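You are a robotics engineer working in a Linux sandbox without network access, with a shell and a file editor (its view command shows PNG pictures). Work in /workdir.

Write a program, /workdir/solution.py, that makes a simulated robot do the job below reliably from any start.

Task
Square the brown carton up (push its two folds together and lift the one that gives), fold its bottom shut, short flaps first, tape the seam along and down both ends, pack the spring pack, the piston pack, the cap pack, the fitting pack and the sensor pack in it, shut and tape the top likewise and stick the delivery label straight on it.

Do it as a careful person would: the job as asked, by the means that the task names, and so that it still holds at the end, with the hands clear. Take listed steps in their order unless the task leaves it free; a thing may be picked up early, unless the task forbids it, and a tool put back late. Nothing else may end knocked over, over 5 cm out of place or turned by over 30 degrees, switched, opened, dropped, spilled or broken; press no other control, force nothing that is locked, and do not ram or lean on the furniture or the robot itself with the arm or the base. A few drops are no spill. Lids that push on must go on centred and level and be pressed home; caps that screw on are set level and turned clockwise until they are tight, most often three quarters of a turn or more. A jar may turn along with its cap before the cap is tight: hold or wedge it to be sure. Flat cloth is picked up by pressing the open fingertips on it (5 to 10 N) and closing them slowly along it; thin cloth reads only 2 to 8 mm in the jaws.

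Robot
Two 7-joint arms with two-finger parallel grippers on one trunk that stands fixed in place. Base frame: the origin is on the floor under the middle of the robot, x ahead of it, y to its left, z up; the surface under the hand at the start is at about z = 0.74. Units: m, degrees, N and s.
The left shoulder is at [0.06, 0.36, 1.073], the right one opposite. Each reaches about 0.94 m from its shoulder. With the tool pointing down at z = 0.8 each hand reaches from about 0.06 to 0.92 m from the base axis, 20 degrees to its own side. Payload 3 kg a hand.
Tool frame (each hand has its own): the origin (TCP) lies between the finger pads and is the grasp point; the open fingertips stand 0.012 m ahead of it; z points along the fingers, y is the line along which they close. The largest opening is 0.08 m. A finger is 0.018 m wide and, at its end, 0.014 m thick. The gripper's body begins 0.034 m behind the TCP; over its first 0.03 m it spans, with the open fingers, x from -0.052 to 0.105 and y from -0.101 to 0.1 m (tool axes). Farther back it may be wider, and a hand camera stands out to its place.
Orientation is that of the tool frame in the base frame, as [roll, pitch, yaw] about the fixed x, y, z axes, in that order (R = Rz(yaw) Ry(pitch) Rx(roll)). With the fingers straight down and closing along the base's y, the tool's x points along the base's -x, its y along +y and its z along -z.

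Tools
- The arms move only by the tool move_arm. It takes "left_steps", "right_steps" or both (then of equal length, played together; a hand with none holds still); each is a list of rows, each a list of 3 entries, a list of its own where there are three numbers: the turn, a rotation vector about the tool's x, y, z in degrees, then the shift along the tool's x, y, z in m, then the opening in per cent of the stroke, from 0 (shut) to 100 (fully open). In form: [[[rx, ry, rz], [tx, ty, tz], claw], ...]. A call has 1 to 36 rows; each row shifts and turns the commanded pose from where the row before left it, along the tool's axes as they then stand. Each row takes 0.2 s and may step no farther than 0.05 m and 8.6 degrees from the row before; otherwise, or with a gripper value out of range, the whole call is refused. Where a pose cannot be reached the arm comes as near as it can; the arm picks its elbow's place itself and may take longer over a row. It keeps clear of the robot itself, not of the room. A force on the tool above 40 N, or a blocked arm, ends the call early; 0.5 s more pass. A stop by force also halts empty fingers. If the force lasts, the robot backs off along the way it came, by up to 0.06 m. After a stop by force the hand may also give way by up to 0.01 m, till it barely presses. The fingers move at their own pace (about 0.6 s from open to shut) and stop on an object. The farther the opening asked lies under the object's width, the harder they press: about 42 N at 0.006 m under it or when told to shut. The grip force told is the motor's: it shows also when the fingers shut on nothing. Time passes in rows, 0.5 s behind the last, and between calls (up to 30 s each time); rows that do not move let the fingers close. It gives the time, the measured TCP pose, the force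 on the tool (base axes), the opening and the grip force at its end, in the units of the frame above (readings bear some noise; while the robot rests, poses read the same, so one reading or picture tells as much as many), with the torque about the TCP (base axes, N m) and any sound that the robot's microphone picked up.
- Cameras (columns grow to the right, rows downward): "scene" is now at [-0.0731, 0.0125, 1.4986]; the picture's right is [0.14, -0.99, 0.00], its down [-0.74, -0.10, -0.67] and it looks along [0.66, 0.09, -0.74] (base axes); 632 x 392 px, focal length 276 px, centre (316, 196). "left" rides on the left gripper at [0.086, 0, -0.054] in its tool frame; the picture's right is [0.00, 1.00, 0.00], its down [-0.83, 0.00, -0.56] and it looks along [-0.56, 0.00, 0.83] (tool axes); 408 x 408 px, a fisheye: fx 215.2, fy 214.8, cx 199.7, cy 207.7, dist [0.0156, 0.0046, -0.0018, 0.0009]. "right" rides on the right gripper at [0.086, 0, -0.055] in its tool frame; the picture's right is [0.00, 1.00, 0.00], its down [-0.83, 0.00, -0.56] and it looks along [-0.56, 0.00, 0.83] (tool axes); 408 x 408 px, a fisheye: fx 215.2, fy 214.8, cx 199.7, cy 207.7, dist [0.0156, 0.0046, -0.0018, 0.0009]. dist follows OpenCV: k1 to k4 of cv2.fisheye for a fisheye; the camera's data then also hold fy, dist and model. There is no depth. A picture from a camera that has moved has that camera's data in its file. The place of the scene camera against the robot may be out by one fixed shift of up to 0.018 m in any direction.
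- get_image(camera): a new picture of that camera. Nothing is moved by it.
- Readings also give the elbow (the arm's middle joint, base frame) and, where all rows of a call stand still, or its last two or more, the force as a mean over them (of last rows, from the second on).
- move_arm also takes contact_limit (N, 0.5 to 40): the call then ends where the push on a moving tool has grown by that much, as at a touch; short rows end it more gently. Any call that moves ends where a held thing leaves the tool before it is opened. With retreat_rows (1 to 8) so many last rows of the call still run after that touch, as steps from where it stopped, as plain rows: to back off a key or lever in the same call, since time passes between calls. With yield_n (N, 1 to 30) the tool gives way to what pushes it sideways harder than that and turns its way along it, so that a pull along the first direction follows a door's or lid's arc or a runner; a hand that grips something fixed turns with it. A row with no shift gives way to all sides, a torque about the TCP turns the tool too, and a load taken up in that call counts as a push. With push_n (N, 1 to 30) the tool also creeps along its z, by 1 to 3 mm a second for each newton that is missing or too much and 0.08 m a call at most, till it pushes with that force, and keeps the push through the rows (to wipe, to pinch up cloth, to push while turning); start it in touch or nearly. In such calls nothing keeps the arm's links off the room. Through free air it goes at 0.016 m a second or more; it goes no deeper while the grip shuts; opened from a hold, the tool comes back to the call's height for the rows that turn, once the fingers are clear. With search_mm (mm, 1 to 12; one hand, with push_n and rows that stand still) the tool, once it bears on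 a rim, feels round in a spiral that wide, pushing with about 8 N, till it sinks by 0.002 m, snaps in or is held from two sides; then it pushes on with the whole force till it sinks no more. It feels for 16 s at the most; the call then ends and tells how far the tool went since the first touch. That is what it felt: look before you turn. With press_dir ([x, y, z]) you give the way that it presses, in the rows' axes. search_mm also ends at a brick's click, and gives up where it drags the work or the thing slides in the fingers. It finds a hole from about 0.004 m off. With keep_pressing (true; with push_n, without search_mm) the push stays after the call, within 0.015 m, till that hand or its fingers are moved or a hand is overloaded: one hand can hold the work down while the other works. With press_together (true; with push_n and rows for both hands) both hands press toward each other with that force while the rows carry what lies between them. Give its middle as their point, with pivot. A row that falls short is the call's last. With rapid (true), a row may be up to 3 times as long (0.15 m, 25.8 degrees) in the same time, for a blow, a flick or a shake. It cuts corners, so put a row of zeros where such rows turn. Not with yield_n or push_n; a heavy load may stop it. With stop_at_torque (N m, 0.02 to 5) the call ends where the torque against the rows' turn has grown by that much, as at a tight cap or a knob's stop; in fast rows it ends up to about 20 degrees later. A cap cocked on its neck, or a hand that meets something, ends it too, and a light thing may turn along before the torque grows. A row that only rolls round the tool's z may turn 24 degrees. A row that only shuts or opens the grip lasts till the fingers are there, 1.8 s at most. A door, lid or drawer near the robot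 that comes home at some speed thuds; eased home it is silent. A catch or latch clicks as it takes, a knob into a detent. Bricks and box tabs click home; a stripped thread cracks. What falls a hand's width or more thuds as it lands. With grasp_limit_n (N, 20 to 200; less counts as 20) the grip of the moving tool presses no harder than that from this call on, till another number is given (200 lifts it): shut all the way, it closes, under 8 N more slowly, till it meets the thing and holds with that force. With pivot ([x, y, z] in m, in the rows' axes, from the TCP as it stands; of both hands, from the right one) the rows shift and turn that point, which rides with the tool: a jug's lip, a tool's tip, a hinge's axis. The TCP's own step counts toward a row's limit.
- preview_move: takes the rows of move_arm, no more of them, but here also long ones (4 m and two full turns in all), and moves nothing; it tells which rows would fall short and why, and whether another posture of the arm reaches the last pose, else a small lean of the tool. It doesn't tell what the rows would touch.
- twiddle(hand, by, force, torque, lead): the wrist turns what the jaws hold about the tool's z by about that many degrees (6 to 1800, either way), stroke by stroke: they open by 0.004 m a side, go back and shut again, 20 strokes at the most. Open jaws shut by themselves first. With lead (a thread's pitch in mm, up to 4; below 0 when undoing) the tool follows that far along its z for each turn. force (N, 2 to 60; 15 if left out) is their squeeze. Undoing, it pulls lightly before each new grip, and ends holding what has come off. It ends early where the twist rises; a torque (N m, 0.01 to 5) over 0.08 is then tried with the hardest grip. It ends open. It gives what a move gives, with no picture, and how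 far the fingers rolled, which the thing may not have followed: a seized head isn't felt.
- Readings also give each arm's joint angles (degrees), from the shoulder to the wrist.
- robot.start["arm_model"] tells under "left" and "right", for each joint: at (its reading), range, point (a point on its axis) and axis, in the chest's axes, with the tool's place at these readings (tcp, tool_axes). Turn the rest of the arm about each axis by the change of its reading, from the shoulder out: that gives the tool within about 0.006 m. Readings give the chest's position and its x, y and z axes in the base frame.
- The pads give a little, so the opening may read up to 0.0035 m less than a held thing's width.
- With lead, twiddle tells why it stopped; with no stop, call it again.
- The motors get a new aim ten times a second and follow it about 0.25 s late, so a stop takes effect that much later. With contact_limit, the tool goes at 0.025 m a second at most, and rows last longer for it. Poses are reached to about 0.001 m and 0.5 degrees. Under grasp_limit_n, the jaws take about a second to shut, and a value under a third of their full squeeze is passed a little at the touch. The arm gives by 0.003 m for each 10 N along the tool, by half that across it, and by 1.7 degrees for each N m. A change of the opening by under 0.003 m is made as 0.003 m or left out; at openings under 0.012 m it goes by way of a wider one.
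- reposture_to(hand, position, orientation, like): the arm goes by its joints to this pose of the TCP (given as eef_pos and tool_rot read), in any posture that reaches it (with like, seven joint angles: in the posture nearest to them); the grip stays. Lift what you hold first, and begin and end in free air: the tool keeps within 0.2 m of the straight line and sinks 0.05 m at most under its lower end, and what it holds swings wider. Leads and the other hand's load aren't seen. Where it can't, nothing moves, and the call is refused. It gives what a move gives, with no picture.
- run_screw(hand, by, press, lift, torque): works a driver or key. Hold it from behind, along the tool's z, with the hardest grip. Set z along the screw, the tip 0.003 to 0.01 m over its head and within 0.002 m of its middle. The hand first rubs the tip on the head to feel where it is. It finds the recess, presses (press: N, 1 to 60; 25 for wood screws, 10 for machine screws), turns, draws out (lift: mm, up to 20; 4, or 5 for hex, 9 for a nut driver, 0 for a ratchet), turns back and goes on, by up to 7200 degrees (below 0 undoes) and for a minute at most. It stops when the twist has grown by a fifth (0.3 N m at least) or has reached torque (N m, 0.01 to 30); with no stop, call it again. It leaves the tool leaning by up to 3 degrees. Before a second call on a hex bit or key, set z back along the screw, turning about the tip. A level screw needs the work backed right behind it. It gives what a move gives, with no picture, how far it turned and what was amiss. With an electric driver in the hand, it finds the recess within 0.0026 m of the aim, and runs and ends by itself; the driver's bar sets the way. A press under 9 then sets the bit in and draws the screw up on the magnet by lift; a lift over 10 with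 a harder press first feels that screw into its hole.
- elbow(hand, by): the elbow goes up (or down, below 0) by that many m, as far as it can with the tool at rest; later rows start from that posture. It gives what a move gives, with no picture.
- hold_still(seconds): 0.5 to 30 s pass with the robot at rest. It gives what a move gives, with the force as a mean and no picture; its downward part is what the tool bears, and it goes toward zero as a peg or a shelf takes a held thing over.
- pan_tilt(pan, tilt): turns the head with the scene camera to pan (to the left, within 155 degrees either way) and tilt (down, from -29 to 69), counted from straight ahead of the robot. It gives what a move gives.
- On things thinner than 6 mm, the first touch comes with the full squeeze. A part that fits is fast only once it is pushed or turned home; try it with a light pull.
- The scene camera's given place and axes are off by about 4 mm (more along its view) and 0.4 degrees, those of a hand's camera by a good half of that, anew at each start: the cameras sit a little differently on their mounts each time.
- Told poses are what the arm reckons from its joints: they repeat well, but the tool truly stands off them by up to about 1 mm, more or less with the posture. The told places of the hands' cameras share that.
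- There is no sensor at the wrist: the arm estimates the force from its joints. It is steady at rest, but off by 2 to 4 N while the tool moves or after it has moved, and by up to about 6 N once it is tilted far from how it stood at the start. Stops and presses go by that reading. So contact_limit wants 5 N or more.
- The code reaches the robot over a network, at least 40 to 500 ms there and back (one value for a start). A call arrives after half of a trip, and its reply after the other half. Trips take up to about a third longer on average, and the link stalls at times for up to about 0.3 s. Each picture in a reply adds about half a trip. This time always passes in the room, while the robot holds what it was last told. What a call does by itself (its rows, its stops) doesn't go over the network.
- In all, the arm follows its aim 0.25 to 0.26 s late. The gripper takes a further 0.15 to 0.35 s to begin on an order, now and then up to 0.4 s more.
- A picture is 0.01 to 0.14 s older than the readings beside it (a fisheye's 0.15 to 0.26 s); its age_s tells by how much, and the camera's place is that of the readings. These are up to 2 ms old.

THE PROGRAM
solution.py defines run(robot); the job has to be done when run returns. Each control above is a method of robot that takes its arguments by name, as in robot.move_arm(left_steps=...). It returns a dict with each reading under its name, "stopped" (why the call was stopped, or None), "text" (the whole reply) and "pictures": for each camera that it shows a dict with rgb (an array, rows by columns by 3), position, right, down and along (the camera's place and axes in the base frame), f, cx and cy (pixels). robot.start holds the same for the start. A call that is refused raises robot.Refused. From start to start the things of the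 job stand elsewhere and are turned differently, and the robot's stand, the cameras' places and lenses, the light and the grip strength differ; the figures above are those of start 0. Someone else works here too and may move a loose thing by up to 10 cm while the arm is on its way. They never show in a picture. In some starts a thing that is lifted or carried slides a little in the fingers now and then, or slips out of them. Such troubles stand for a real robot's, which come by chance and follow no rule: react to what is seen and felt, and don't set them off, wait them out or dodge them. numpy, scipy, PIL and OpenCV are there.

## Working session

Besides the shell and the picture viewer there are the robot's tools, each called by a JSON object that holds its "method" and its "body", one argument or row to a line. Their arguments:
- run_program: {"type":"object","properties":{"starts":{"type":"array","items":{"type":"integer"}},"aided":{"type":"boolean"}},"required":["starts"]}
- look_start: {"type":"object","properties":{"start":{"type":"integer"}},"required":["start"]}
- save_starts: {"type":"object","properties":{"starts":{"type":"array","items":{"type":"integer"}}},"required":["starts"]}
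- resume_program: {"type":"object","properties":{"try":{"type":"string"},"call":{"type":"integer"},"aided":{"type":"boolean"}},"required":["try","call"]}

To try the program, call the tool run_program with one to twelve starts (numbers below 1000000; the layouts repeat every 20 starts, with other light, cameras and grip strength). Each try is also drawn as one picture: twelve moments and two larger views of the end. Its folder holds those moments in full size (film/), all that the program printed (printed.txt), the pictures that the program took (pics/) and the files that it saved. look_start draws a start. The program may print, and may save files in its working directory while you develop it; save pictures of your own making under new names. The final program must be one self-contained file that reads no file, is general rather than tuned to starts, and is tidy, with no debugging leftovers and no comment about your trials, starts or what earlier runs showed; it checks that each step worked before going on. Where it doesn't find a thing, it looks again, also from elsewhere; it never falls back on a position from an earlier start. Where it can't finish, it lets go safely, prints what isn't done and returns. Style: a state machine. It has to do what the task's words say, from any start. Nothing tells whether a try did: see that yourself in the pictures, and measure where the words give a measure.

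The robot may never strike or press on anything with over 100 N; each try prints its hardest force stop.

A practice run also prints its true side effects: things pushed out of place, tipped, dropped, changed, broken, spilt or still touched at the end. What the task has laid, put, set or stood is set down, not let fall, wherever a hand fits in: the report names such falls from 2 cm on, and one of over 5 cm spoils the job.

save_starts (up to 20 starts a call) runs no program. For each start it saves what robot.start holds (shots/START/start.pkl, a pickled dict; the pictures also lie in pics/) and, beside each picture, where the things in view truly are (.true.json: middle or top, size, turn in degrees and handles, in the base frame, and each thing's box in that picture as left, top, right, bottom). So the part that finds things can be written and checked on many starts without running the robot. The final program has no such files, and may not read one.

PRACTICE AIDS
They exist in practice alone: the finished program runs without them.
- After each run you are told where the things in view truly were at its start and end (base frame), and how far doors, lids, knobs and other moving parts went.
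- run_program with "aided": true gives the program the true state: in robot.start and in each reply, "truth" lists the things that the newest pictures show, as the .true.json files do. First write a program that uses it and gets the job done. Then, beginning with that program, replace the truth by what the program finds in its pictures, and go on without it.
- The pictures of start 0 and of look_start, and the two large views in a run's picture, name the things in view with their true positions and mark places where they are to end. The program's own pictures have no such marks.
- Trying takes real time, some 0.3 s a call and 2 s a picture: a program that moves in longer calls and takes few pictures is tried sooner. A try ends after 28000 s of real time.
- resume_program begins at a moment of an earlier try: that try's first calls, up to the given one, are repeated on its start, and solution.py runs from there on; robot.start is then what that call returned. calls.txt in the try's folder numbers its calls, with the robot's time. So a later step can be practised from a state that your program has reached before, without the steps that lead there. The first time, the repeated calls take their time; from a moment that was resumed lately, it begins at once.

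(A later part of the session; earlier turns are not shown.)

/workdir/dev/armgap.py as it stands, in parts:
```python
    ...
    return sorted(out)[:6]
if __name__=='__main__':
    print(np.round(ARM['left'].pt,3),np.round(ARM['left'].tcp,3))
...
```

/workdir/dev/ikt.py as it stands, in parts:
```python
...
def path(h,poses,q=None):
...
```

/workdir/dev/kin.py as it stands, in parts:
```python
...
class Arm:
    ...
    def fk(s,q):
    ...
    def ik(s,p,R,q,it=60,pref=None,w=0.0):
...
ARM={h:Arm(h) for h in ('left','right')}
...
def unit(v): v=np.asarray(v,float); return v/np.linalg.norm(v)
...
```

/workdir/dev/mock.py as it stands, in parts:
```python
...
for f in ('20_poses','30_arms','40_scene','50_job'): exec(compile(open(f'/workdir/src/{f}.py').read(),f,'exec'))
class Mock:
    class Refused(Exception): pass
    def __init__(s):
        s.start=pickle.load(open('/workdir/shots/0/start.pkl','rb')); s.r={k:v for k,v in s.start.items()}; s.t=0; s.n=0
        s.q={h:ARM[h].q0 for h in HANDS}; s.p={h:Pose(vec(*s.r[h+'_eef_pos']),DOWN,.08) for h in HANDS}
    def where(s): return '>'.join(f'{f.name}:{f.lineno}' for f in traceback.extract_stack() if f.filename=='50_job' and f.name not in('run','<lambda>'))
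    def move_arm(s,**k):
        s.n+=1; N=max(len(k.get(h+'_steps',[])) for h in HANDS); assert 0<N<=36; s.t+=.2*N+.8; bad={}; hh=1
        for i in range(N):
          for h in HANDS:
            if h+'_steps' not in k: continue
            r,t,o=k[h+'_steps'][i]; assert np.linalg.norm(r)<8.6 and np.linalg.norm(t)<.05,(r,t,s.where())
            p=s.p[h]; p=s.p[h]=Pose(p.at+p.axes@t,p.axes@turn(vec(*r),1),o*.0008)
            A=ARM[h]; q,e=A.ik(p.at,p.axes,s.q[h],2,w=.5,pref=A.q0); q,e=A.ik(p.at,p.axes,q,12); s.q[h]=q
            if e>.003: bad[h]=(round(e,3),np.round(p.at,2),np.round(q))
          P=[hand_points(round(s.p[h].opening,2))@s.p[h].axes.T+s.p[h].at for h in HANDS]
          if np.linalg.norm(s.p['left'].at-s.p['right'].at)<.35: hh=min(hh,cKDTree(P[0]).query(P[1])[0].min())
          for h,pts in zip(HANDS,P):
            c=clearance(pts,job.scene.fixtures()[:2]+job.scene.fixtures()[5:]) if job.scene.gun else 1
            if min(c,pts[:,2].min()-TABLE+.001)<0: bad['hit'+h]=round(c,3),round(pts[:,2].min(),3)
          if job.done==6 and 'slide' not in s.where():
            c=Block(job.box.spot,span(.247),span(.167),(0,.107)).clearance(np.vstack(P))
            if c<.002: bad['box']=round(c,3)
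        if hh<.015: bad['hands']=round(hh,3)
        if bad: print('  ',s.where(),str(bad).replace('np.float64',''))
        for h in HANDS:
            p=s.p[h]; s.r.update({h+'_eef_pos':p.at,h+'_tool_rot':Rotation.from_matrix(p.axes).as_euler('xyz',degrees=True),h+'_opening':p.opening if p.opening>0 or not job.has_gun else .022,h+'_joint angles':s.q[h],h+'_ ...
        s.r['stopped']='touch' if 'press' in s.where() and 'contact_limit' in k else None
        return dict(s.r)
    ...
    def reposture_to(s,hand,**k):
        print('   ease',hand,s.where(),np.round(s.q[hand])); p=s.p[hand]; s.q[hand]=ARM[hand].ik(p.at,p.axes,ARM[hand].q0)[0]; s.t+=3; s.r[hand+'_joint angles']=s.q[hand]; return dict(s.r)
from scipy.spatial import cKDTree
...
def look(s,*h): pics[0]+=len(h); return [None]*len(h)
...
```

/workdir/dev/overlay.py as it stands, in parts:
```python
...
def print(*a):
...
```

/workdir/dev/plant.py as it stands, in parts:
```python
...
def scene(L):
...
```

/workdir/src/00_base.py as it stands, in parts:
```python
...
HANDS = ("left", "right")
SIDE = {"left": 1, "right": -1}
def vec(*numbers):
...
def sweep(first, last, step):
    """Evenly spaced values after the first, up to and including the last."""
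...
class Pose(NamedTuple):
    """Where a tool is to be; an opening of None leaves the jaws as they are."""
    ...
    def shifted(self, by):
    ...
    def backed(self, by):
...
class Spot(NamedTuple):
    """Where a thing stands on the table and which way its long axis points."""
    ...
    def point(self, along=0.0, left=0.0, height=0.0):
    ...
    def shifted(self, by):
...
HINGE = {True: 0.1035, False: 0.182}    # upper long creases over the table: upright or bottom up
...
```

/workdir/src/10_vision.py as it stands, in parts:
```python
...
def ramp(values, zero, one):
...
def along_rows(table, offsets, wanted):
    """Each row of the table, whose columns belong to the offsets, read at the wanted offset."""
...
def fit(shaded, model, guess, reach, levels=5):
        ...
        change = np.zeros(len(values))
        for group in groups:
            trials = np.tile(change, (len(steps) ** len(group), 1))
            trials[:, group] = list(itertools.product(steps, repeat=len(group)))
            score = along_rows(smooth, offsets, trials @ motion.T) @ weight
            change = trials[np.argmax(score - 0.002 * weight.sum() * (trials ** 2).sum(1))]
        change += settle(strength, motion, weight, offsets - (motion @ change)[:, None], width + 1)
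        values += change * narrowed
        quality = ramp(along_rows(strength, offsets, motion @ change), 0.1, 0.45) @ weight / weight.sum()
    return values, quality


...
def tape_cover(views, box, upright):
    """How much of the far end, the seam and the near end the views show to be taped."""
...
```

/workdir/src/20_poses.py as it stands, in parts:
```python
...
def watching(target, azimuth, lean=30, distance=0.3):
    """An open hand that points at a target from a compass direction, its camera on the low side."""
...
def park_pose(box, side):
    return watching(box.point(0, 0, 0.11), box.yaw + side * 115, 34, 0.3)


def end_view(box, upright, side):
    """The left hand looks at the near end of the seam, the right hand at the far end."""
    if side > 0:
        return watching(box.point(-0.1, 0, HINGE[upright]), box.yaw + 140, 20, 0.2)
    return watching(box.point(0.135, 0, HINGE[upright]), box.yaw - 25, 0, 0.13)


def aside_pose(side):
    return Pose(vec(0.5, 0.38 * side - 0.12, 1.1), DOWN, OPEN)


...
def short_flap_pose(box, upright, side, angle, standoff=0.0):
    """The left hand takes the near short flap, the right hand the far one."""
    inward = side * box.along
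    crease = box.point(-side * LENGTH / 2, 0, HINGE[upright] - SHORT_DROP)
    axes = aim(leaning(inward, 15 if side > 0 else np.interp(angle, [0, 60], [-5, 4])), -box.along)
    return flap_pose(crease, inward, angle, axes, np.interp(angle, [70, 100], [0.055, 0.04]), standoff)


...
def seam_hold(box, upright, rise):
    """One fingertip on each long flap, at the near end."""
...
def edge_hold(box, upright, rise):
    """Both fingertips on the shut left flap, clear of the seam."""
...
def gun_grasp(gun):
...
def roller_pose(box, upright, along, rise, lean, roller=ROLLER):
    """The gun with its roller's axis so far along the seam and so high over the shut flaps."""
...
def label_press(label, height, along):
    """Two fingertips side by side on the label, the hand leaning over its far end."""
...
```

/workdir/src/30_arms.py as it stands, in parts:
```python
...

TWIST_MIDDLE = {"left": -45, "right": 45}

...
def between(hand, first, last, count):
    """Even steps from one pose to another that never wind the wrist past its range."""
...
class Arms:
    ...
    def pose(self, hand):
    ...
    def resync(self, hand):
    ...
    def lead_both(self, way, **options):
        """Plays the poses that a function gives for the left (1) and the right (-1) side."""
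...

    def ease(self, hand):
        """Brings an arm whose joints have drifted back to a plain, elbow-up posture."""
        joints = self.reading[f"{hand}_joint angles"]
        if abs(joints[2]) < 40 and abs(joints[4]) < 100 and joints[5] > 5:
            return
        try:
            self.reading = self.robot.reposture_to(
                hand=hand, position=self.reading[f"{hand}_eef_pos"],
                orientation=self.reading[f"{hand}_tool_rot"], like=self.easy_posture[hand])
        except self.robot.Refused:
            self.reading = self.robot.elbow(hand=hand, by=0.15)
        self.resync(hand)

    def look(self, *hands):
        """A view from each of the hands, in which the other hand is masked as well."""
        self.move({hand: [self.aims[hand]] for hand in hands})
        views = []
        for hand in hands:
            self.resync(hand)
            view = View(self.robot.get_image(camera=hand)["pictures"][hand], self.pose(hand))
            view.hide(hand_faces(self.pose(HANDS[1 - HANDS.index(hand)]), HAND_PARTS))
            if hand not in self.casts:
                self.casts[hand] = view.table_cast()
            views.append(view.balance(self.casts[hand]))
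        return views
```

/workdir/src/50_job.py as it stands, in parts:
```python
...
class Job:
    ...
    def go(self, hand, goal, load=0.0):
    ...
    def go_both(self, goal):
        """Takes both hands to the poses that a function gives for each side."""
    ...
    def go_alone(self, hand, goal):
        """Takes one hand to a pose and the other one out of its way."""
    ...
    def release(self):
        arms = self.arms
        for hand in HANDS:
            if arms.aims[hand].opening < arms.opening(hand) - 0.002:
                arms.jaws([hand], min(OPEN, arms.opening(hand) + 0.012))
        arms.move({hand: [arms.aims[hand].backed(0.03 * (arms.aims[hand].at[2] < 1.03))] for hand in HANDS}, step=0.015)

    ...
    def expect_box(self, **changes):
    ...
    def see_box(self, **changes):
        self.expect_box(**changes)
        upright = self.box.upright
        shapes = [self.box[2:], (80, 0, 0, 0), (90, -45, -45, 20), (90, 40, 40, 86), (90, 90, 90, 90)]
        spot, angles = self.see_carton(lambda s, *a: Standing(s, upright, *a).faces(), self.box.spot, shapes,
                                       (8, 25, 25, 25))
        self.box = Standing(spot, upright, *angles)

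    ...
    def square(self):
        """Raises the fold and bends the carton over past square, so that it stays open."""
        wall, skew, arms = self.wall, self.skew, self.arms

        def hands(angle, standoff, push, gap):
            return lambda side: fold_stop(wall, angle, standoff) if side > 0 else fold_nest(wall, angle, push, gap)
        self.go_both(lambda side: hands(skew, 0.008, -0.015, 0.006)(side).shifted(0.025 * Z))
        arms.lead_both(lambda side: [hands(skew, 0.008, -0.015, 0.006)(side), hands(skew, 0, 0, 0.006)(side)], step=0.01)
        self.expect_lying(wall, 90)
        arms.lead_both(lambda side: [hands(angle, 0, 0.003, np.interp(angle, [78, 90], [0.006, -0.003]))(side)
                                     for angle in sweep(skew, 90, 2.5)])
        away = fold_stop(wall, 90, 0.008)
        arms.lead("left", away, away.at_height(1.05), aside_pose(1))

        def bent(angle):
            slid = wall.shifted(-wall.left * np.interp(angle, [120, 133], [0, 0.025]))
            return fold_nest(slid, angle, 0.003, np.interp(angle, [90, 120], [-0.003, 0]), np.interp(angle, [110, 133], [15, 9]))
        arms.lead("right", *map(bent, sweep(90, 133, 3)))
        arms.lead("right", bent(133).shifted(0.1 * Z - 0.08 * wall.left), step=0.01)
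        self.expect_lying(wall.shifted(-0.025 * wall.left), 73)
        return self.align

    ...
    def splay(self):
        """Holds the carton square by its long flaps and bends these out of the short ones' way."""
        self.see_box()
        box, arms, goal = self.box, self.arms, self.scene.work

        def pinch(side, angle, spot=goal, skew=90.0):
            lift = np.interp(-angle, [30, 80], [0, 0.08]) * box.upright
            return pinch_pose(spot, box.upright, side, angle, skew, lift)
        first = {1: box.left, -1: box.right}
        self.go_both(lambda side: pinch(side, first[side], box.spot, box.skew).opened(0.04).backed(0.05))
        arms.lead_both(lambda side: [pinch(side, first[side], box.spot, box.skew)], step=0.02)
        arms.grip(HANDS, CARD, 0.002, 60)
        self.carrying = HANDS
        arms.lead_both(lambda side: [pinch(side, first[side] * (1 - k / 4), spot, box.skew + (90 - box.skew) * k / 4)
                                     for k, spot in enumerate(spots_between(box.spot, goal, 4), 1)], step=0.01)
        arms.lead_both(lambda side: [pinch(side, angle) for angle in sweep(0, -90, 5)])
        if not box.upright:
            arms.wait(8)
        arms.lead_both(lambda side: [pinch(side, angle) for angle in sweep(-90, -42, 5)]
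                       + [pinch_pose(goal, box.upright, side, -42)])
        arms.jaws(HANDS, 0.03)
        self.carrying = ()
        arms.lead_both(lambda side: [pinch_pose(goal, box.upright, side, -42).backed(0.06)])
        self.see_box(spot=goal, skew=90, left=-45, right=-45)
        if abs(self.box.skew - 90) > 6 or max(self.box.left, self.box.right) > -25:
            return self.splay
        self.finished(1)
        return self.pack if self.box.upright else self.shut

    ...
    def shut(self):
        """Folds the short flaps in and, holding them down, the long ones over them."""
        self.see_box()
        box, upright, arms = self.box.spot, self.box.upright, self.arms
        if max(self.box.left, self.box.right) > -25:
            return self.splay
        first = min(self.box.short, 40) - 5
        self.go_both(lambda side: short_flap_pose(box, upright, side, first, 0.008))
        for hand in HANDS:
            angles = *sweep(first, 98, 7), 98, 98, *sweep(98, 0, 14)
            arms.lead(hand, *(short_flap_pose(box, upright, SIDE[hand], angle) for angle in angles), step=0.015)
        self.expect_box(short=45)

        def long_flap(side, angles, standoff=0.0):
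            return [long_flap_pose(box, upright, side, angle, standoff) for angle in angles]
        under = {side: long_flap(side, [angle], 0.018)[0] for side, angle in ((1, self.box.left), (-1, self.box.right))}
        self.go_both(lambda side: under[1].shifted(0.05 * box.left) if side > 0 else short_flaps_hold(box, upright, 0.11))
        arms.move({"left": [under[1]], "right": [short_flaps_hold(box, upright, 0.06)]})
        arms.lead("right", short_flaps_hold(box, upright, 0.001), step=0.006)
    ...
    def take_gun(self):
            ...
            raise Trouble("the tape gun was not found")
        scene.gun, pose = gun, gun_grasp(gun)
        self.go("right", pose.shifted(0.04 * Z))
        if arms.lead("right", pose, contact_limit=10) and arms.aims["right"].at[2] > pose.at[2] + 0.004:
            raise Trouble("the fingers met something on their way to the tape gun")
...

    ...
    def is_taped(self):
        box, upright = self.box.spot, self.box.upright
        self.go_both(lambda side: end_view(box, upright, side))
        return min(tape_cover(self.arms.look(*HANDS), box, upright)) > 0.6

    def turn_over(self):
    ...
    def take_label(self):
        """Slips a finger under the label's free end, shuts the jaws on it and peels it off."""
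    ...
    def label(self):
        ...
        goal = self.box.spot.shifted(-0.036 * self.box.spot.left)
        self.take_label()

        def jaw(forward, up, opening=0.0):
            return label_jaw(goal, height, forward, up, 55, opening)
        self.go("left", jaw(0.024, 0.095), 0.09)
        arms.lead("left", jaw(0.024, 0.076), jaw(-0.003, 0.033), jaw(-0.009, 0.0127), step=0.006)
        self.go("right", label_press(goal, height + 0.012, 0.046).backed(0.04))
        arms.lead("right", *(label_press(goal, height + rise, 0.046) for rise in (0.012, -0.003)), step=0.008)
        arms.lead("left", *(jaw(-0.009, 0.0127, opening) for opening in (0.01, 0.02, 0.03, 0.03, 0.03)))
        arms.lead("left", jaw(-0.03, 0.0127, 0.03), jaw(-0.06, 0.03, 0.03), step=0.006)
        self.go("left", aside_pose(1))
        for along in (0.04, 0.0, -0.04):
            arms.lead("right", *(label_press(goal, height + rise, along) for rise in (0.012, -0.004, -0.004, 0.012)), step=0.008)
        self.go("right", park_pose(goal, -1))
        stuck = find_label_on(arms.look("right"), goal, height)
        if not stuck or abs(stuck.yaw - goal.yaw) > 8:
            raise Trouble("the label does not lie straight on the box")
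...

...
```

```bash
cd /workdir; grep -n -A12 "def flat_pose" dev/common0.py dev/base0.py dev/geo.py | head -40; ls runs/025*/; sed -n 1,80p runs/025*/log.txt | cut -c1-200
```

```text
dev/geo.py:6:def flat_pose(hinge,i,th,r=0.055,lean=20,o=0.08,off=0.0):
dev/geo.py-7-    R=frame(-Z*cd(lean)+i*sd(lean),-i); n=-i*cd(th)+Z*sd(th)
dev/geo.py-8-    P=hinge+r*(i*sd(th)+Z*cd(th))+(0.0035+off+0.009*abs(R[:,0]@n))*n
dev/geo.py-9-    return (P-0.0125*R[:,2],R,o)
dev/geo.py-10-def long_pose(hinge,i,th,r=0.055,lean=20,o=0.08,off=0.0):
dev/geo.py-11-    if th>=-lean: return flat_pose(hinge,i,th,r,lean,o,off)
dev/geo.py-12-    R=frame(-Z*cd(lean)+i*sd(lean),-i); n=-i*cd(th)+Z*sd(th)
dev/geo.py-13-    E=hinge+0.08*(i*sd(th)+Z*cd(th))+0.0035*n
dev/geo.py-14-    return (E+(0.009+off)*R[:,0]+(0.08-r-0.0125)*R[:,2],R,o)
dev/geo.py-15-def gun2(c,t,lam,droop=18):
dev/geo.py-16-    p,R=gun(c,t,lam); return (p,R@rot(Y,-droop))
calls.txt
film
film.png
log.txt
pics
printed.txt
s0.pkl
s1.pkl
s9.pkl
solution.py
beside t=131.8 FL [1.7, 0.4, 0.5] FR [0.1, -0.6, -0.4] C=[0.616, -0.213, 0.871] yaw 0 tilt 90 back_B=-46 front_B=-45.2 left_wall=89.2 right_wall=89.2
 t=131.8 stop= None
    left [0.4689, -0.13, 0.9847] [180.0, 19.8, -179.7] F [1.7, 0.4, 0.5] T [-0.08, 0.39, -0.29] o 0.08 0.0 [-66.1, -35.1, 113.7, 114.3, 24.4, 40.2, 38.4]
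    right [0.7556, -0.1734, 0.9929] [178.8, 15.3, -7.4] F [0.1, -0.6, -0.4] T [-0.22, 0.02, 0.08] o 0.08 0.1 [5.1, 50.8, 16.7, 52.3, -7.6, 92.8, -154.7]
fold 20 t=133.6 FL [-2.9, 1.6, 1.8] FR [7.0, -1.6, 0.4] C=[0.616, -0.213, 0.871] yaw 2 tilt 90 back_B=-45.9 front_B=-45.2 left_B=19.2 left_wall=88.2 right_B=19 right_wall=88.2
fold 45 t=135.2 FL [-1.7, -0.6, 2.1] FR [2.9, 1.5, 1.1] C=[0.618, -0.212, 0.871] yaw 2 tilt 90 back_B=-45.9 front_B=-45.2 left_B=44.1 left_wall=87.9 right_B=43.2 right_wall=87.9
fold 70 t=136.9 FL [-1.0, 0.3, 2.7] FR [2.3, -1.7, 3.4] C=[0.619, -0.211, 0.871] yaw 3 tilt 90 back_B=-45.9 front_B=-45.2 left_B=67.7 left_wall=87.5 right_B=67.3 right_wall=87.5
fold 90 t=138.4 FL [4.2, 0.6, 7.9] FR [-4.4, -2.5, 11.6] C=[0.619, -0.211, 0.871] yaw 3 tilt 90 back_B=-45.9 front_B=-52.8 left_B=82.9 left_wall=87.5 right_B=75.7 right_wall=87.5
 t=138.4 stop= None
    left [0.5392, -0.1298, 0.9393] [180.0, 20.1, -179.8] F [4.2, 0.6, 7.9] T [0.11, 0.23, -0.33] o 0.08 0.0 [-82.7, -42.8, 124.4, 105.1, 30.0, 38.0, 31.9]
    right [0.6906, -0.1651, 0.9448] [178.8, 15.2, -7.5] F [-4.4, -2.5, 11.6] T [0.14, 0.09, 0.02] o 0.08 0.1 [1.6, 37.0, 18.6, 83.6, -5.8, 75.3, -152.5]
fold 30 t=140.8 FL [2.0, -0.3, 0.2] FR [-0.6, -1.2, -1.0] C=[0.618, -0.212, 0.871] yaw 3 tilt 90 back_B=-45.9 front_B=-45.4 left_B=41.2 left_wall=87.3 right_B=37.7 right_wall=87.3
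fold 90 t=143.2 FL [4.6, 0.4, 4.3] FR [-4.7, -0.9, 13.2] C=[0.618, -0.212, 0.871] yaw 3 tilt 90 back_B=-45.9 front_B=-54 left_B=84.2 left_wall=87.1 right_B=76 right_wall=87.1
hold t=149.8 FL [4.7, 0.3, 3.6] FR [-4.6, -1.1, 13.2] C=[0.619, -0.212, 0.871] yaw 3 tilt 90 back_B=-45.9 front_B=-54 left_B=84.4 left_wall=87.1 right_B=76 right_wall=87.1
hold t=156.4 FL [4.8, 0.3, 3.5] FR [-3.9, -0.8, 12.8] C=[0.619, -0.212, 0.871] yaw 3 tilt 90 back_B=-45.8 front_B=-54 left_B=84.5 left_wall=87.1 right_B=76.1 right_wall=87.1
hold t=163.1 FL [4.8, 0.3, 3.7] FR [-3.3, -0.7, 12.5] C=[0.619, -0.212, 0.871] yaw 3 tilt 90 back_B=-45.8 front_B=-54 left_B=84.5 left_wall=87.1 right_B=76.1 right_wall=87.1
fold 30 t=165.6 FL [0.8, -0.3, -0.4] FR [-0.4, 0.7, -1.1] C=[0.618, -0.213, 0.871] yaw 3 tilt 90 back_B=-45.8 front_B=-45.4 left_B=49.6 left_wall=87 right_B=44.3 right_wall=87
rest t=171.2 FL [0.8, -0.3, -0.4] FR [-0.2, 0.4, -1.1] C=[0.618, -0.213, 0.871] yaw 3 tilt 90 back_B=-45.8 front_B=-45.4 left_B=49.6 left_wall=87 right_B=44.3 right_wall=87
fold 100 t=174.1 FL [5.2, 1.2, 5.9] FR [-10.1, -0.7, 16.6] C=[0.619, -0.214, 0.871] yaw 4 tilt 90 back_B=-45.8 front_B=-60.4 left_B=93.6 left_wall=87.8 right_B=80.1 right_wall=87.8
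fold 30 t=176.8 FL [1.9, 0.0, 1.6] FR [-0.7, -1.5, -0.5] C=[0.613, -0.215, 0.871] yaw 4 tilt 90 back_B=-45.7 front_B=-45.4 left_B=51.8 left_wall=86.5 right_B=45.3 right_wall=86.5
free t=181.0 FL [0.6, -0.5, -0.8] FR [0.1, 1.4, -1.1] C=[0.613, -0.215, 0.871] yaw 4 tilt 90 back_B=-45.7 front_B=-45.4 front_T=1.4 left_B=51.8 left_wall=86.5 right_B=45.3
real 96.0666913986206
```

```bash
cd /workdir; cat > /tmp/e1.py <<'EOF'
import sys; sys.path.insert(0,'dev'); from ed import *
sub('job',"np.interp(angle, [78, 90], [0.006, -0.003])","np.interp(angle, [76, 90], [0.006, -0.008])")
sub('job',"np.interp(angle, [90, 120], [-0.003, 0])","np.interp(angle, [95, 120], [-0.008, -0.002])")
sub('poses',"box.yaw + side * 115, 34, 0.3)","box.yaw + side * 130, 25, 0.32)")
sub('job',"(8, 25, 25, 25))","(8, 14, 14, 14))")
sub('job',"first = {1: box.left, -1: box.right}","first = {1: min(box.left, 0), -1: min(box.right, 0)}")
cut('job',"        for hand in HANDS:\n            angles = *sweep(first, 98, 7)","        self.expect_box(short=45)",
"""        angles = *sweep(first, 98, 7), 98, 98, *sweep(98, 10, 14)
        arms.lead_both(lambda side: [short_flap_pose(box, upright, side, angle) for angle in angles], step=0.015)
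""")
sub('poses',"15 if side > 0 else","35 if side > 0 else")
sub('poses',"np.interp(angle, [70, 100], [0.055, 0.04])","np.interp(angle, [70, 100], [0.05, 0.04])")
sub('vision',"quality = ramp(along_rows(strength, offsets, motion @ change), 0.1, 0.45)","quality = ramp(along_rows(cv2.dilate(strength, np.ones((1, 3))), offsets, motion @ change), 0.1, 0.45)")
EOF
python3 /tmp/e1.py
python3 - <<'EOF'
s=open('/workdir/dev/mock.py').read()
s=s.replace("          P=[hand_points","""          C=[]
          for h in HANDS:
            p_,R_,P_,A_=ARM[h].fk(s.q[h]); ch=[P_[1],P_[2],P_[3],P_[4],p_-.207*R_[:,2],p_-.12*R_[:,2]]
            C.append(np.vstack([np.linspace(a,b,15) for a,b in zip(ch,ch[1:])]))
          ag=min(ag,cKDTree(C[0]).query(C[1])[0].min())
          P=[hand_points""").replace("bad={}; hh=1","bad={}; hh=ag=1").replace("        if hh<.015","        if ag<.185: bad['armgap']=round(ag,3)\n        if hh<.015")
open('/workdir/dev/mock.py','w').write(s)
EOF
(python3 dev/mock.py 4 > /tmp/m4.txt 2>&1 &  python3 dev/mock.py 7 > /tmp/m7.txt 2>&1; wait); cat /tmp/m4.txt /tmp/m7.txt | cut -c1-220
```

```text
LAYOUT 4
   align:236>press:188 {'hitright': ((0.235), (0.738))}
   align:237 {'hitright': ((0.282), (0.738))}
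   splay:311 {'armgap': (0.177)}
   shut:336>go_both:52 {'armgap': (0.14)}
   shut:338 {'armgap': (0.148)}
   shut:344>go_both:52 {'armgap': (0.142)}
   shut:347 {'hands': (0.014)}
   tape:417 {'armgap': (0.135)}
   tape:418 {'armgap': (0.137)}
   tape:419 {'armgap': (0.146)}
   tape:421 {'armgap': (0.163)}
   tape:433>is_taped:440>go_both:52 {'armgap': (0.079)}
   turn_over:447>slide_box:367>go_both:52 {'armgap': (0.082)}
   splay:307>go_both:52 {'armgap': (0.177), 'hands': (0.01)}
   splay:308 {'armgap': (0.177)}
   splay:309 {'armgap': (0.177)}
   splay:311 {'armgap': (0.177)}
   shut:336>go_both:52 {'armgap': (0.167)}
   shut:338 {'armgap': (0.165)}
   shut:344>go_both:52 {'armgap': (0.17)}
   shut:347 {'hands': (0.014)}
   ease left shut:355>see_box:117>see_carton:92 [ -1.  -2.  45. 118.   6.  38. -10.]
   tape:417 {'armgap': (0.156)}
   tape:418 {'armgap': (0.158)}
   tape:419 {'armgap': (0.167)}
   tape:421 {'armgap': (0.181)}
   tape:433>is_taped:440>go_both:52 {'armgap': (0.096)}
   label:563>slide_box:367>go_both:52 {'armgap': (0.1)}
   label:566>take_label:555 {'hitleft': ((-0.001), (0.806))}
   label:572>go:48 {'armgap': (0.177)}
   label:573 {'box': (-0.003), 'armgap': (0.166), 'hands': (0.013)}
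   label:574 {'box': (-0.003), 'armgap': (0.155)}
   label:575 {'box': (-0.003), 'armgap': (0.157)}
   label:576>go:48 {'box': (-0.003), 'armgap': (0.168)}
   label:578 {'box': (-0.004)}
   label:578 {'box': (-0.001)}
   label:578 {'box': (-0.001)}
   label:579>go:48 {'box': (-0.001)}
The job is done.
sim 682 calls 238 pics 60
LAYOUT 7
   align:236>press:188 {'hitright': ((0.166), (0.738))}
   align:237 {'hitright': ((0.138), (0.738))}
   splay:311 {'armgap': (0.177)}
   shut:336>go_both:52 {'armgap': (0.14)}
   shut:338 {'armgap': (0.148)}
   shut:344>go_both:52 {'armgap': (0.141)}
   shut:347 {'hands': (0.014)}
   tape:417 {'armgap': (0.142)}
   tape:418 {'armgap': (0.143)}
   tape:419 {'armgap': (0.151)}
   tape:421 {'armgap': (0.156)}
   tape:433>is_taped:440>go_both:52 {'armgap': (0.053)}
   turn_over:447>slide_box:367>go_both:52 {'armgap': (0.056)}
   splay:307>go_both:52 {'armgap': (0.177), 'hands': (0.01)}
   splay:308 {'armgap': (0.177)}
   splay:309 {'armgap': (0.177)}
   splay:311 {'armgap': (0.177)}
   shut:336>go_both:52 {'armgap': (0.163)}
   shut:338 {'armgap': (0.168)}
   shut:344>go_both:52 {'armgap': (0.172)}
   shut:347 {'hands': (0.014)}
   ease left shut:355>see_box:117>see_carton:92 [  6.  -0.  42. 117.   2.  38.  -3.]
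   tape:417 {'armgap': (0.173)}
   tape:418 {'armgap': (0.174)}
   tape:419 {'armgap': (0.18)}
   tape:421 {'armgap': (0.18)}
   tape:433>is_taped:440>go_both:52 {'armgap': (0.084)}
   label:563>slide_box:367>go_both:52 {'armgap': (0.087)}
   label:566>take_label:555 {'hitleft': ((-0.001), (0.806))}
   label:573 {'box': (-0.003), 'armgap': (0.172), 'hands': (0.013)}
   label:574 {'box': (-0.003), 'armgap': (0.159)}
   label:575 {'box': (-0.003), 'armgap': (0.162)}
   label:576>go:48 {'box': (-0.003), 'armgap': (0.174)}
   label:578 {'box': (-0.004)}
   label:578 {'box': (-0.001)}
   label:578 {'box': (-0.001)}
   label:579>go:48 {'box': (-0.001)}
The job is done.
sim 724 calls 260 pics 66
```

```bash
cd /workdir; cat > dev/swv.py <<'EOF'
import sys; sys.path.insert(0,'/workdir/dev')
from kin import ARM
exec(open('/workdir/dev/vl.py').read())
from scipy.spatial import cKDTree
def swivel(h,q):
    p,R,P,A=ARM[h].fk(q); s=P[1]; w=P[4]; e=P[3]; u=unit(w-s); up=unit(Z-u*u[2]); out=np.cross(up,u)*SIDE[h]
    return math.degrees(math.atan2((e-s)@out,(e-s)@up))
def solve(h,pose,sw):
    A=ARM[h]; q=A.q0.copy(); p0,R0,_,_=A.fk(q)
    for p in between(h,Pose(p0,R0,.08),pose,12): q,e=A.ik(p.at,p.axes,q,10)
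    for _ in range(60):
        d=sw-swivel(h,q)
        if abs(d)<1: break
        p,R,P,Ax=A.fk(q); J=np.vstack([np.cross(Ax,p-P).T,Ax.T]); n=np.linalg.svd(J)[2][-1]
        g=swivel(h,q+n)-swivel(h,q); q=np.clip(q+n*np.clip(d/g,-6,6),A.lo+1,A.hi-1); q,e=A.ik(pose.at,pose.axes,q,10)
    return q,e
NM=['up','el','fore','w','l7']
def chain(h,q):
    p_,R_,P_,A_=ARM[h].fk(q); ch=[P_[1],P_[2],P_[3],P_[4],p_-.207*R_[:,2],p_-.12*R_[:,2]]
    return np.vstack([np.linspace(a,b,15) for a,b in zip(ch,ch[1:])])
def gap(ql,qr):
    d,i=cKDTree(chain('left',ql)).query(chain('right',qr)); j=d.argmin(); return '%.3f %s/%s'%(d[j],NM[i[j]//15],NM[j//15])
def table(name,L,R):
    print(name)
    QR={b:solve('right',R,b) for b in (0,20,40,60)}
    for a in (0,20,40):
        ql,e=solve('left',L,a); print('  L%d'%a,np.round(ql).astype(int),'e%.3f'%e,[gap(ql,q) for q,_ in QR.values()])
    print('  R',[(np.round(q).astype(int).tolist(),round(float(e),3)) for q,e in QR.values()])
if __name__=='__main__':
    for ql,qr in (((29,12,24,114,-19,42,51),(33,17,-21,102,11,55,-4)),((42,11,12,114,-15,42,48),(29,16,-17,102,10,55,-2))): print(swivel('left',vec(*ql)),swivel('right',vec(*qr)),gap(vec(*ql),vec(*qr)))
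    b=Spot(.59,-.17,0); t=Spot(.6,-.2,21)
    table('park',park_pose(b,1),park_pose(b,-1))
    table('short0',short_flap_pose(b,False,1,-5,.008),short_flap_pose(b,False,-1,-5,.008))
    table('short98',short_flap_pose(b,False,1,98),short_flap_pose(b,False,-1,98))
    table('tape .1',seam_hold(t,False,0),roller_pose(t,False,.1,.04,8))
    table('tape .05',seam_hold(t,False,0),roller_pose(t,False,.05,.007,8))
    table('tape near',edge_hold(t,False,0),roller_pose(t,False,-.132,-.05,82))
    table('end',end_view(t,False,1),end_view(t,False,-1))
EOF
python3 dev/swv.py
```

```text
5.0497889605573745 -6.3224613282737705 0.152 l7/fore
2.37612376072607 -4.878850729712258 0.155 l7/fore
park
  L0 [ 24  -3  20 120   6  38 -10] e0.000 ['0.285 l7/l7', '0.285 l7/l7', '0.285 l7/l7', '0.285 l7/l7']
  L20 [129 -18 -80 119 -24  41  10] e0.000 ['0.285 l7/l7', '0.285 l7/l7', '0.285 l7/l7', '0.285 l7/l7']
  L40 [136 -36 -81 116 -47  51  24] e0.000 ['0.285 l7/l7', '0.285 l7/l7', '0.285 l7/l7', '0.285 l7/l7']
  R [([6, -29, 0, 143, 23, 49, -56], 0.0), ([38, -33, -29, 144, 0, 46, -39], 0.0), ([61, -45, -48, 143, -24, 50, -21], 0.0), ([76, -59, -57, 141, -43, 59, -7], 0.0)]
short0
  L0 [ 59  18   0 114 -50  40  96] e0.000 ['0.170 l7/fore', '0.204 l7/fore', '0.234 l7/fore', '0.249 l7/fore']
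  L20 [ 15  27  49 112 -69  53 105] e0.000 ['0.170 l7/fore', '0.204 l7/fore', '0.234 l7/fore', '0.249 l7/fore']
  L40 [  1  41  70 111 -83  67 108] e0.000 ['0.170 l7/fore', '0.204 l7/fore', '0.234 l7/fore', '0.249 l7/fore']
  R [([16, 29, 0, 93, -2, 53, 17], 0.0), ([-13, 34, 35, 92, -24, 57, 30], 0.0), ([-30, 47, 60, 90, -46, 65, 41], 0.0), ([-36, 61, 77, 89, -64, 76, 47], 0.0)]
short98
  L0 [ 53  28   0 106 -53  35  95] e0.000 ['0.153 l7/fore', '0.179 l7/fore', '0.201 l7/fore', '0.213 l7/fore']
  L20 [ 22  33  37 105 -72  48 102] e0.000 ['0.153 l7/fore', '0.179 l7/fore', '0.201 l7/fore', '0.213 l7/fore']
  L40 [  4  47  61 104 -88  63 105] e0.000 ['0.153 l7/fore', '0.179 l7/fore', '0.201 l7/fore', '0.213 l7/fore']
  R [([17, 26, 0, 103, 1, 55, 16], 0.0), ([-17, 33, 39, 102, -22, 58, 31], 0.0), ([-34, 46, 62, 100, -43, 66, 42], 0.0), ([-41, 62, 77, 98, -60, 77, 50], 0.0)]
tape .1
  L0 [ 55  42   0  78 -23  58  88] e0.000 ['0.177 l7/fore', '0.191 l7/fore', '0.200 l7/fore', '0.205 l7/fore']
  L20 [ 35  46  28  76 -45  64  97] e0.000 ['0.177 l7/fore', '0.191 l7/fore', '0.200 l7/fore', '0.205 l7/fore']
  L40 [ 22  55  51  74 -63  74 103] e0.000 ['0.177 l7/fore', '0.191 l7/fore', '0.200 l7/fore', '0.205 l7/fore']
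  R [([0, 32, 0, 79, 67, 101, 56], 0.0), ([-25, 36, 35, 80, 51, 91, 61], 0.0), ([-40, 46, 60, 81, 35, 82, 69], 0.0), ([-47, 60, 78, 83, 16, 76, 78], 0.0)]
tape .05
  L0 [ 55  42   0  78 -23  58  88] e0.000 ['0.178 l7/fore', '0.191 l7/fore', '0.199 l7/fore', '0.204 l7/fore']
  L20 [ 35  46  28  76 -45  64  97] e0.000 ['0.178 l7/fore', '0.191 l7/fore', '0.199 l7/fore', '0.204 l7/fore']
  L40 [ 22  55  51  74 -63  74 103] e0.000 ['0.178 l7/fore', '0.191 l7/fore', '0.199 l7/fore', '0.204 l7/fore']
  R [([-2, 24, 0, 94, 65, 99, 49], 0.0), ([-34, 30, 41, 95, 51, 87, 54], 0.0), ([-51, 43, 67, 97, 34, 77, 63], 0.0), ([-58, 59, 81, 98, 16, 71, 74], 0.0)]
tape near
  L0 [ 43  31   0 104  48  19 -68] e0.000 ['0.446 l7/l7', '0.446 l7/l7', '0.446 l7/l7', '0.446 l7/l7']
  L20 [ 10  36  35 108  -1  12 -35] e0.000 ['0.446 l7/l7', '0.446 l7/l7', '0.446 l7/l7', '0.446 l7/l7']
  L40 [-10  51  56 104 -51  20  -1] e0.000 ['0.446 l7/l7', '0.446 l7/l7', '0.446 l7/l7', '0.446 l7/l7']
  R [([-23, 6, -8, 159, 55, 97, -71], 0.0), ([-108, 21, 73, 161, 45, 82, -60], 0.0), ([-120, 40, 78, 163, 31, 70, -47], 0.0), ([-126, 59, 74, 165, 11, 63, -29], 0.0)]
end
  L0 [ 57  15   2  97 -17  53  48] e0.000 ['0.064 l7/fore', '0.107 l7/fore', '0.137 l7/fore', '0.157 l7/fore']
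  L20 [ 14  24  53  96 -38  59  60] e0.000 ['0.064 l7/fore', '0.107 l7/fore', '0.137 l7/fore', '0.157 l7/fore']
  L40 [  1  38  75  94 -57  70  68] e0.000 ['0.064 l7/fore', '0.107 l7/fore', '0.137 l7/fore', '0.157 l7/fore']
  R [([17, 28, 0, 82, 0, 70, -159], 0.0), ([-11, 33, 37, 82, -20, 72, -148], 0.0), ([-25, 44, 62, 80, -39, 78, -139], 0.0), ([-31, 57, 79, 79, -56, 87, -132], 0.0)]
```

```bash
cd /workdir; cat > /tmp/e2.py <<'EOF'
import sys; sys.path.insert(0,'dev'); from ed import *
cut('arms','    def ease(self, hand):','    def look(self','''    def reposture(self, hand, like):
        """Moves the elbow, but not the hand, till the joints stand most like the given ones."""
        try:
            self.reading = self.robot.reposture_to(hand=hand, position=self.reading[f"{hand}_eef_pos"],
                                                   orientation=self.reading[f"{hand}_tool_rot"], like=list(like))
        except self.robot.Refused:
            self.reading = self.robot.elbow(hand=hand, by=0.15)
        self.resync(hand)

    def ease(self, hand):
        """Brings an arm whose joints have drifted back to a plain, elbow-up posture."""
        joints = self.reading[f"{hand}_joint angles"]
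        if abs(joints[2]) > 50 or abs(joints[4]) > 100 or joints[5] < 5:
            self.reposture(hand, self.easy_posture[hand])

    def swing_out(self):
        """Swings the right elbow out, so that the left hand has room under that forearm."""
        joints = self.reading["right_joint angles"]
        self.reposture("right", (joints[0] + joints[2] - 60, 45, 65, joints[3], -35, joints[5], joints[6] + 20))

''')
sub('arms','TWIST_MIDDLE = {"left": -45, "right": 45}','TWIST_MIDDLE = {"left": -45, "right": 45}')
sub('job','''        self.go_both(lambda side: short_flap_pose(box, upright, side, first, 0.008))
''','''        self.go("right", short_flap_pose(box, upright, -1, first, 0.008).shifted(0.09 * Z))
        arms.swing_out()
        self.go_both(lambda side: short_flap_pose(box, upright, side, first, 0.008))
''')
sub('job','''        scene.gun, pose = gun, gun_grasp(gun)
''','''        scene.gun, pose = gun, gun_grasp(gun)
        arms.swing_out()
''')
sub('job','''        box, upright = self.box.spot, self.box.upright
        self.go_both(lambda side: end_view(box, upright, side))
        return min(tape_cover(self.arms.look(*HANDS), box, upright)) > 0.6
''','''        box, upright, views = self.box.spot, self.box.upright, []
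        for hand in HANDS:
            self.go_alone(hand, end_view(box, upright, SIDE[hand]))
            views += self.arms.look(hand)
        self.go("right", park_pose(box, -1))
        return min(tape_cover(views, box, upright)) > 0.6
''')
sub('job','''        self.go("right", label_press(goal, height + 0.012, 0.046).backed(0.04))
''','''        arms.swing_out()
        self.go("right", label_press(goal, height + 0.012, 0.046).backed(0.04))
''')
EOF
python3 /tmp/e2.py
python3 - <<'EOF'
s=open('/workdir/dev/mock.py').read()
s=s.replace("w=.5,pref=A.q0","w=.5")
s=s.replace("s.q[hand]=ARM[hand].ik(p.at,p.axes,ARM[hand].q0)[0];","s.q[hand]=ARM[hand].ik(p.at,p.axes,k['like'])[0]; print('      ->',np.round(s.q[hand]),round(swivel(hand,s.q[hand])));")
s=s.replace("class Mock:","""def swivel(h,q):
    p,R,P,A=ARM[h].fk(q); s=P[1]; w=P[4]; e=P[3]; u=unit(w-s); up=unit(Z-u*u[2]); out=np.cross(up,u)*SIDE[h]
    return math.degrees(math.atan2((e-s)@out,(e-s)@up))
class Mock:""",1)
s=s.replace("bad['armgap']=round(ag,3)","bad['armgap']=round(ag,3),round(swivel('right',s.q['right']))")
open('/workdir/dev/mock.py','w').write(s)
EOF
(python3 dev/mock.py 4 > /tmp/m4.txt 2>&1 &  python3 dev/mock.py 7 > /tmp/m7.txt 2>&1; wait); cat /tmp/m4.txt /tmp/m7.txt | grep -v "'box'\|hitright" | cut -c1-200
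```

```text
LAYOUT 4
   ease left splay:300>see_box:117>see_carton:92 [-51. -36.  82. 114.  53.  54. -39.]
      -> [ 24.  -1.  20. 118.   5.  38.  -9.] -1
   splay:311 {'armgap': ((0.177), 0)}
   ease right shut:337 [ 26.  25. -13.  87.   5.  64.  12.]
      -> [-31.  41.  64.  85. -40.  73.  36.] 38
   shut:349 {'hands': (0.014)}
   ease right tape:410>slide_box:372>see_box:117>see_carton:92 [ -66.  -26.   53.  126.   48.   76. -101.]
      -> [ 19. -16. -21. 129.  21.  61. -82.] 7
   ease right tape:415>take_gun:387 [ 15.  16. -22. 126.  23.  24. -31.]
      -> [-65.  26.  56. 125. -35.  27.  10.] 21
   tape:420 {'armgap': ((0.164), 44)}
   tape:421 {'armgap': ((0.165), 41)}
   tape:422 {'armgap': ((0.17), 28)}
   tape:424 {'armgap': ((0.18), 28)}
   ease right tape:435>see_box:117>see_carton:92 [-113.   36.  119.  129.  -10.   58.  -59.]
      -> [ 19. -16. -21. 129.  21.  61. -82.] 7
   splay:307>go_both:52 {'armgap': ((0.177), 0), 'hands': (0.01)}
   splay:308 {'armgap': ((0.177), -1)}
   splay:309 {'armgap': ((0.177), -1)}
   splay:311 {'armgap': ((0.177), -1)}
   ease left splay:321>see_box:117>see_carton:92 [ -7.  -2.  51. 118.   7.  38. -10.]
      -> [ 24.  -1.  20. 118.   5.  38.  -9.] -1
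   ease left shut:331>see_box:117>see_carton:92 [139.  11. -98. 117.  21.  41. -20.]
      -> [ 24.  -1.  20. 118.   5.  38.  -9.] -1
   ease right shut:337 [ 6. 28. 11. 93. -8. 55. 20.]
      -> [-30.  44.  59.  91. -43.  65.  39.] 37
   shut:349 {'hands': (0.014)}
   ease left shut:357>see_box:117>see_carton:92 [-23.  -3.  66. 118.   9.  39. -12.]
      -> [ 24.  -1.  20. 118.   5.  38.  -9.] -1
   ease right tape:410>slide_box:372>see_box:117>see_carton:92 [-120.   30.  124.  129.   -2.   58.  -65.]
      -> [ 19. -16. -21. 129.  21.  61. -82.] 7
   ease right tape:415>take_gun:387 [ 15.  16. -22. 126.  23.  24. -31.]
      -> [-65.  26.  56. 125. -35.  27.  10.] 21
   tape:420 {'armgap': ((0.175), 46)}
   tape:421 {'armgap': ((0.176), 43)}
   tape:422 {'armgap': ((0.183), 31)}
   ease right tape:435>see_box:117>see_carton:92 [-113.   35.  119.  129.  -10.   58.  -59.]
      -> [ 19. -16. -21. 129.  21.  61. -82.] 7
   label:572>take_label:561 {'hitleft': ((-0.001), (0.806))}
   ease right label:578 [-12. -16.  -5. 132.  -1.  64. -16.]
      -> [-130.   34.  121.  130.  -30.   72.    7.] 34
The job is done.
sim 742 calls 244 pics 60
LAYOUT 7
   ease left splay:300>see_box:117>see_carton:92 [ -4.  -0.  52. 117.   2.  38.  -3.]
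      -> [ 25.  -0.  23. 117.   2.  38.  -3.] 0
   splay:311 {'armgap': ((0.177), 1)}
   ease right shut:337 [13. 19. -0. 95. -1. 62. 14.]
      -> [-39.  37.  67.  93. -38.  70.  35.] 36
   shut:349 {'hands': (0.014)}
   ease right tape:410>slide_box:372>see_box:117>see_carton:92 [-122.   42.  127.  136.  -11.   63.  -64.]
      -> [ 22. -26. -25. 136.  16.  64. -85.] 13
   ease right tape:415>take_gun:387 [  5.  -2. -27. 149.  20.  19. -46.]
      -> [-121.   20.   92.  148.  -29.   21.  -10.] 20
   tape:420 {'armgap': ((0.171), 42)}
   tape:421 {'armgap': ((0.172), 39)}
   tape:422 {'armgap': ((0.176), 26)}
   tape:424 {'armgap': ((0.174), 26)}
   tape:436>is_taped:444>go_alone:56>go_both:52 {'armgap': ((0.096), -39)}
   tape:436>is_taped:444>go_alone:56>go_both:52 {'armgap': ((0.096), -23)}
   ease right turn_over:453>slide_box:372>see_box:117>see_carton:92 [-125.   50.  133.  146.  -24.   53.  -25.]
      -> [ 20. -35. -18. 147.  10.  50. -52.] 13
   splay:307>go_both:52 {'armgap': ((0.177), 1), 'hands': (0.01)}
   splay:308 {'armgap': ((0.177), -2)}
   splay:309 {'armgap': ((0.177), -2)}
   splay:311 {'armgap': ((0.177), -2)}
   ease left shut:331>see_box:117>see_carton:92 [115.  -0. -67. 117.   1.  38.  -3.]
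      -> [ 25.  -0.  23. 117.   2.  38.  -3.] 0
   ease right shut:337 [ 14.  23.  -1. 100.  -1.  52.  14.]
      -> [-36.  40.  61.  98. -41.  61.  37.] 35
   shut:349 {'hands': (0.014)}
   ease left shut:357>see_box:117>see_carton:92 [-13.  -0.  60. 117.   2.  38.  -3.]
      -> [ 25.  -0.  23. 117.   2.  38.  -3.] 0
   ease right tape:410>slide_box:372>see_box:117>see_carton:92 [-123.   41.  128.  136.   -9.   62.  -65.]
      -> [ 22. -26. -25. 136.  16.  64. -85.] 13
   ease right tape:415>take_gun:387 [  5.  -2. -27. 149.  20.  19. -46.]
      -> [-121.   20.   92.  148.  -29.   21.  -10.] 20
   ease right tape:435>see_box:117>see_carton:92 [-116.   48.  123.  135.  -18.   64.  -58.]
      -> [ 22. -26. -25. 136.  16.  64. -85.] 13
   label:572>take_label:561 {'hitleft': ((-0.001), (0.806))}
   label:576>go:48 {'left': ((0.185), array([ 0.57, -0.25,  0.95]), array([  52.,   50.,    5.,   66.,  136.,  -28., -199.]))}
   label:577 {'left': ((0.173), array([ 0.53, -0.25,  0.87]), array([  52.,   58.,    7.,   64.,  136.,  -28., -199.]))}
   ease right label:578 [-11. -16.  -7. 132.  -2.  64. -16.]
      -> [-130.   34.  121.  130.  -30.   72.    7.] 34
   let_go:63>release:78 {'left': ((0.317), array([0.5 , 0.26, 1.1 ]), array([ -88.,   25.,  103.,  134.,  136.,  -28., -155.]))}
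   let_go:63>go_both:52 {'left': ((0.317), array([0.5 , 0.26, 1.1 ]), array([ -88.,   25.,  103.,  134.,  136.,  -28., -155.]))}
The job is done.
sim 782 calls 266 pics 66
```

```bash
cd /workdir; cat > /tmp/e3.py <<'EOF'
import sys; sys.path.insert(0,'dev'); from ed import *
sub('job','''        for hand in HANDS:
            self.go_alone(hand, end_view(box, upright, SIDE[hand]))
            views += self.arms.look(hand)
        self.go("right", park_pose(box, -1))
''','''        self.go("left", aside_pose(1))
        for pose in end_views(box, upright):
            self.go("right", pose)
            views += self.arms.look("right")
        self.go("right", park_pose(box, -1))
''')
cut('poses','def end_view(','def aside_pose','''def end_views(box, upright):
    """From these the right hand sees the near and the far end of the seam."""
    return (watching(box.point(-0.1, 0, HINGE[upright]), box.yaw - 160, 15, 0.18),
            watching(box.point(0.135, 0, HINGE[upright]), box.yaw - 25, 0, 0.13))


''')
sub('job','''        self.take_label()

''','''        self.take_label()
        arms.ease("left")

''')
EOF
python3 /tmp/e3.py; ./build trouble=2
```

```text
['align', 'clear', 'crack', 'label', 'pack', 'shut', 'splay', 'square', 'stand', 'survey', 'tape', 'turn_over']
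```

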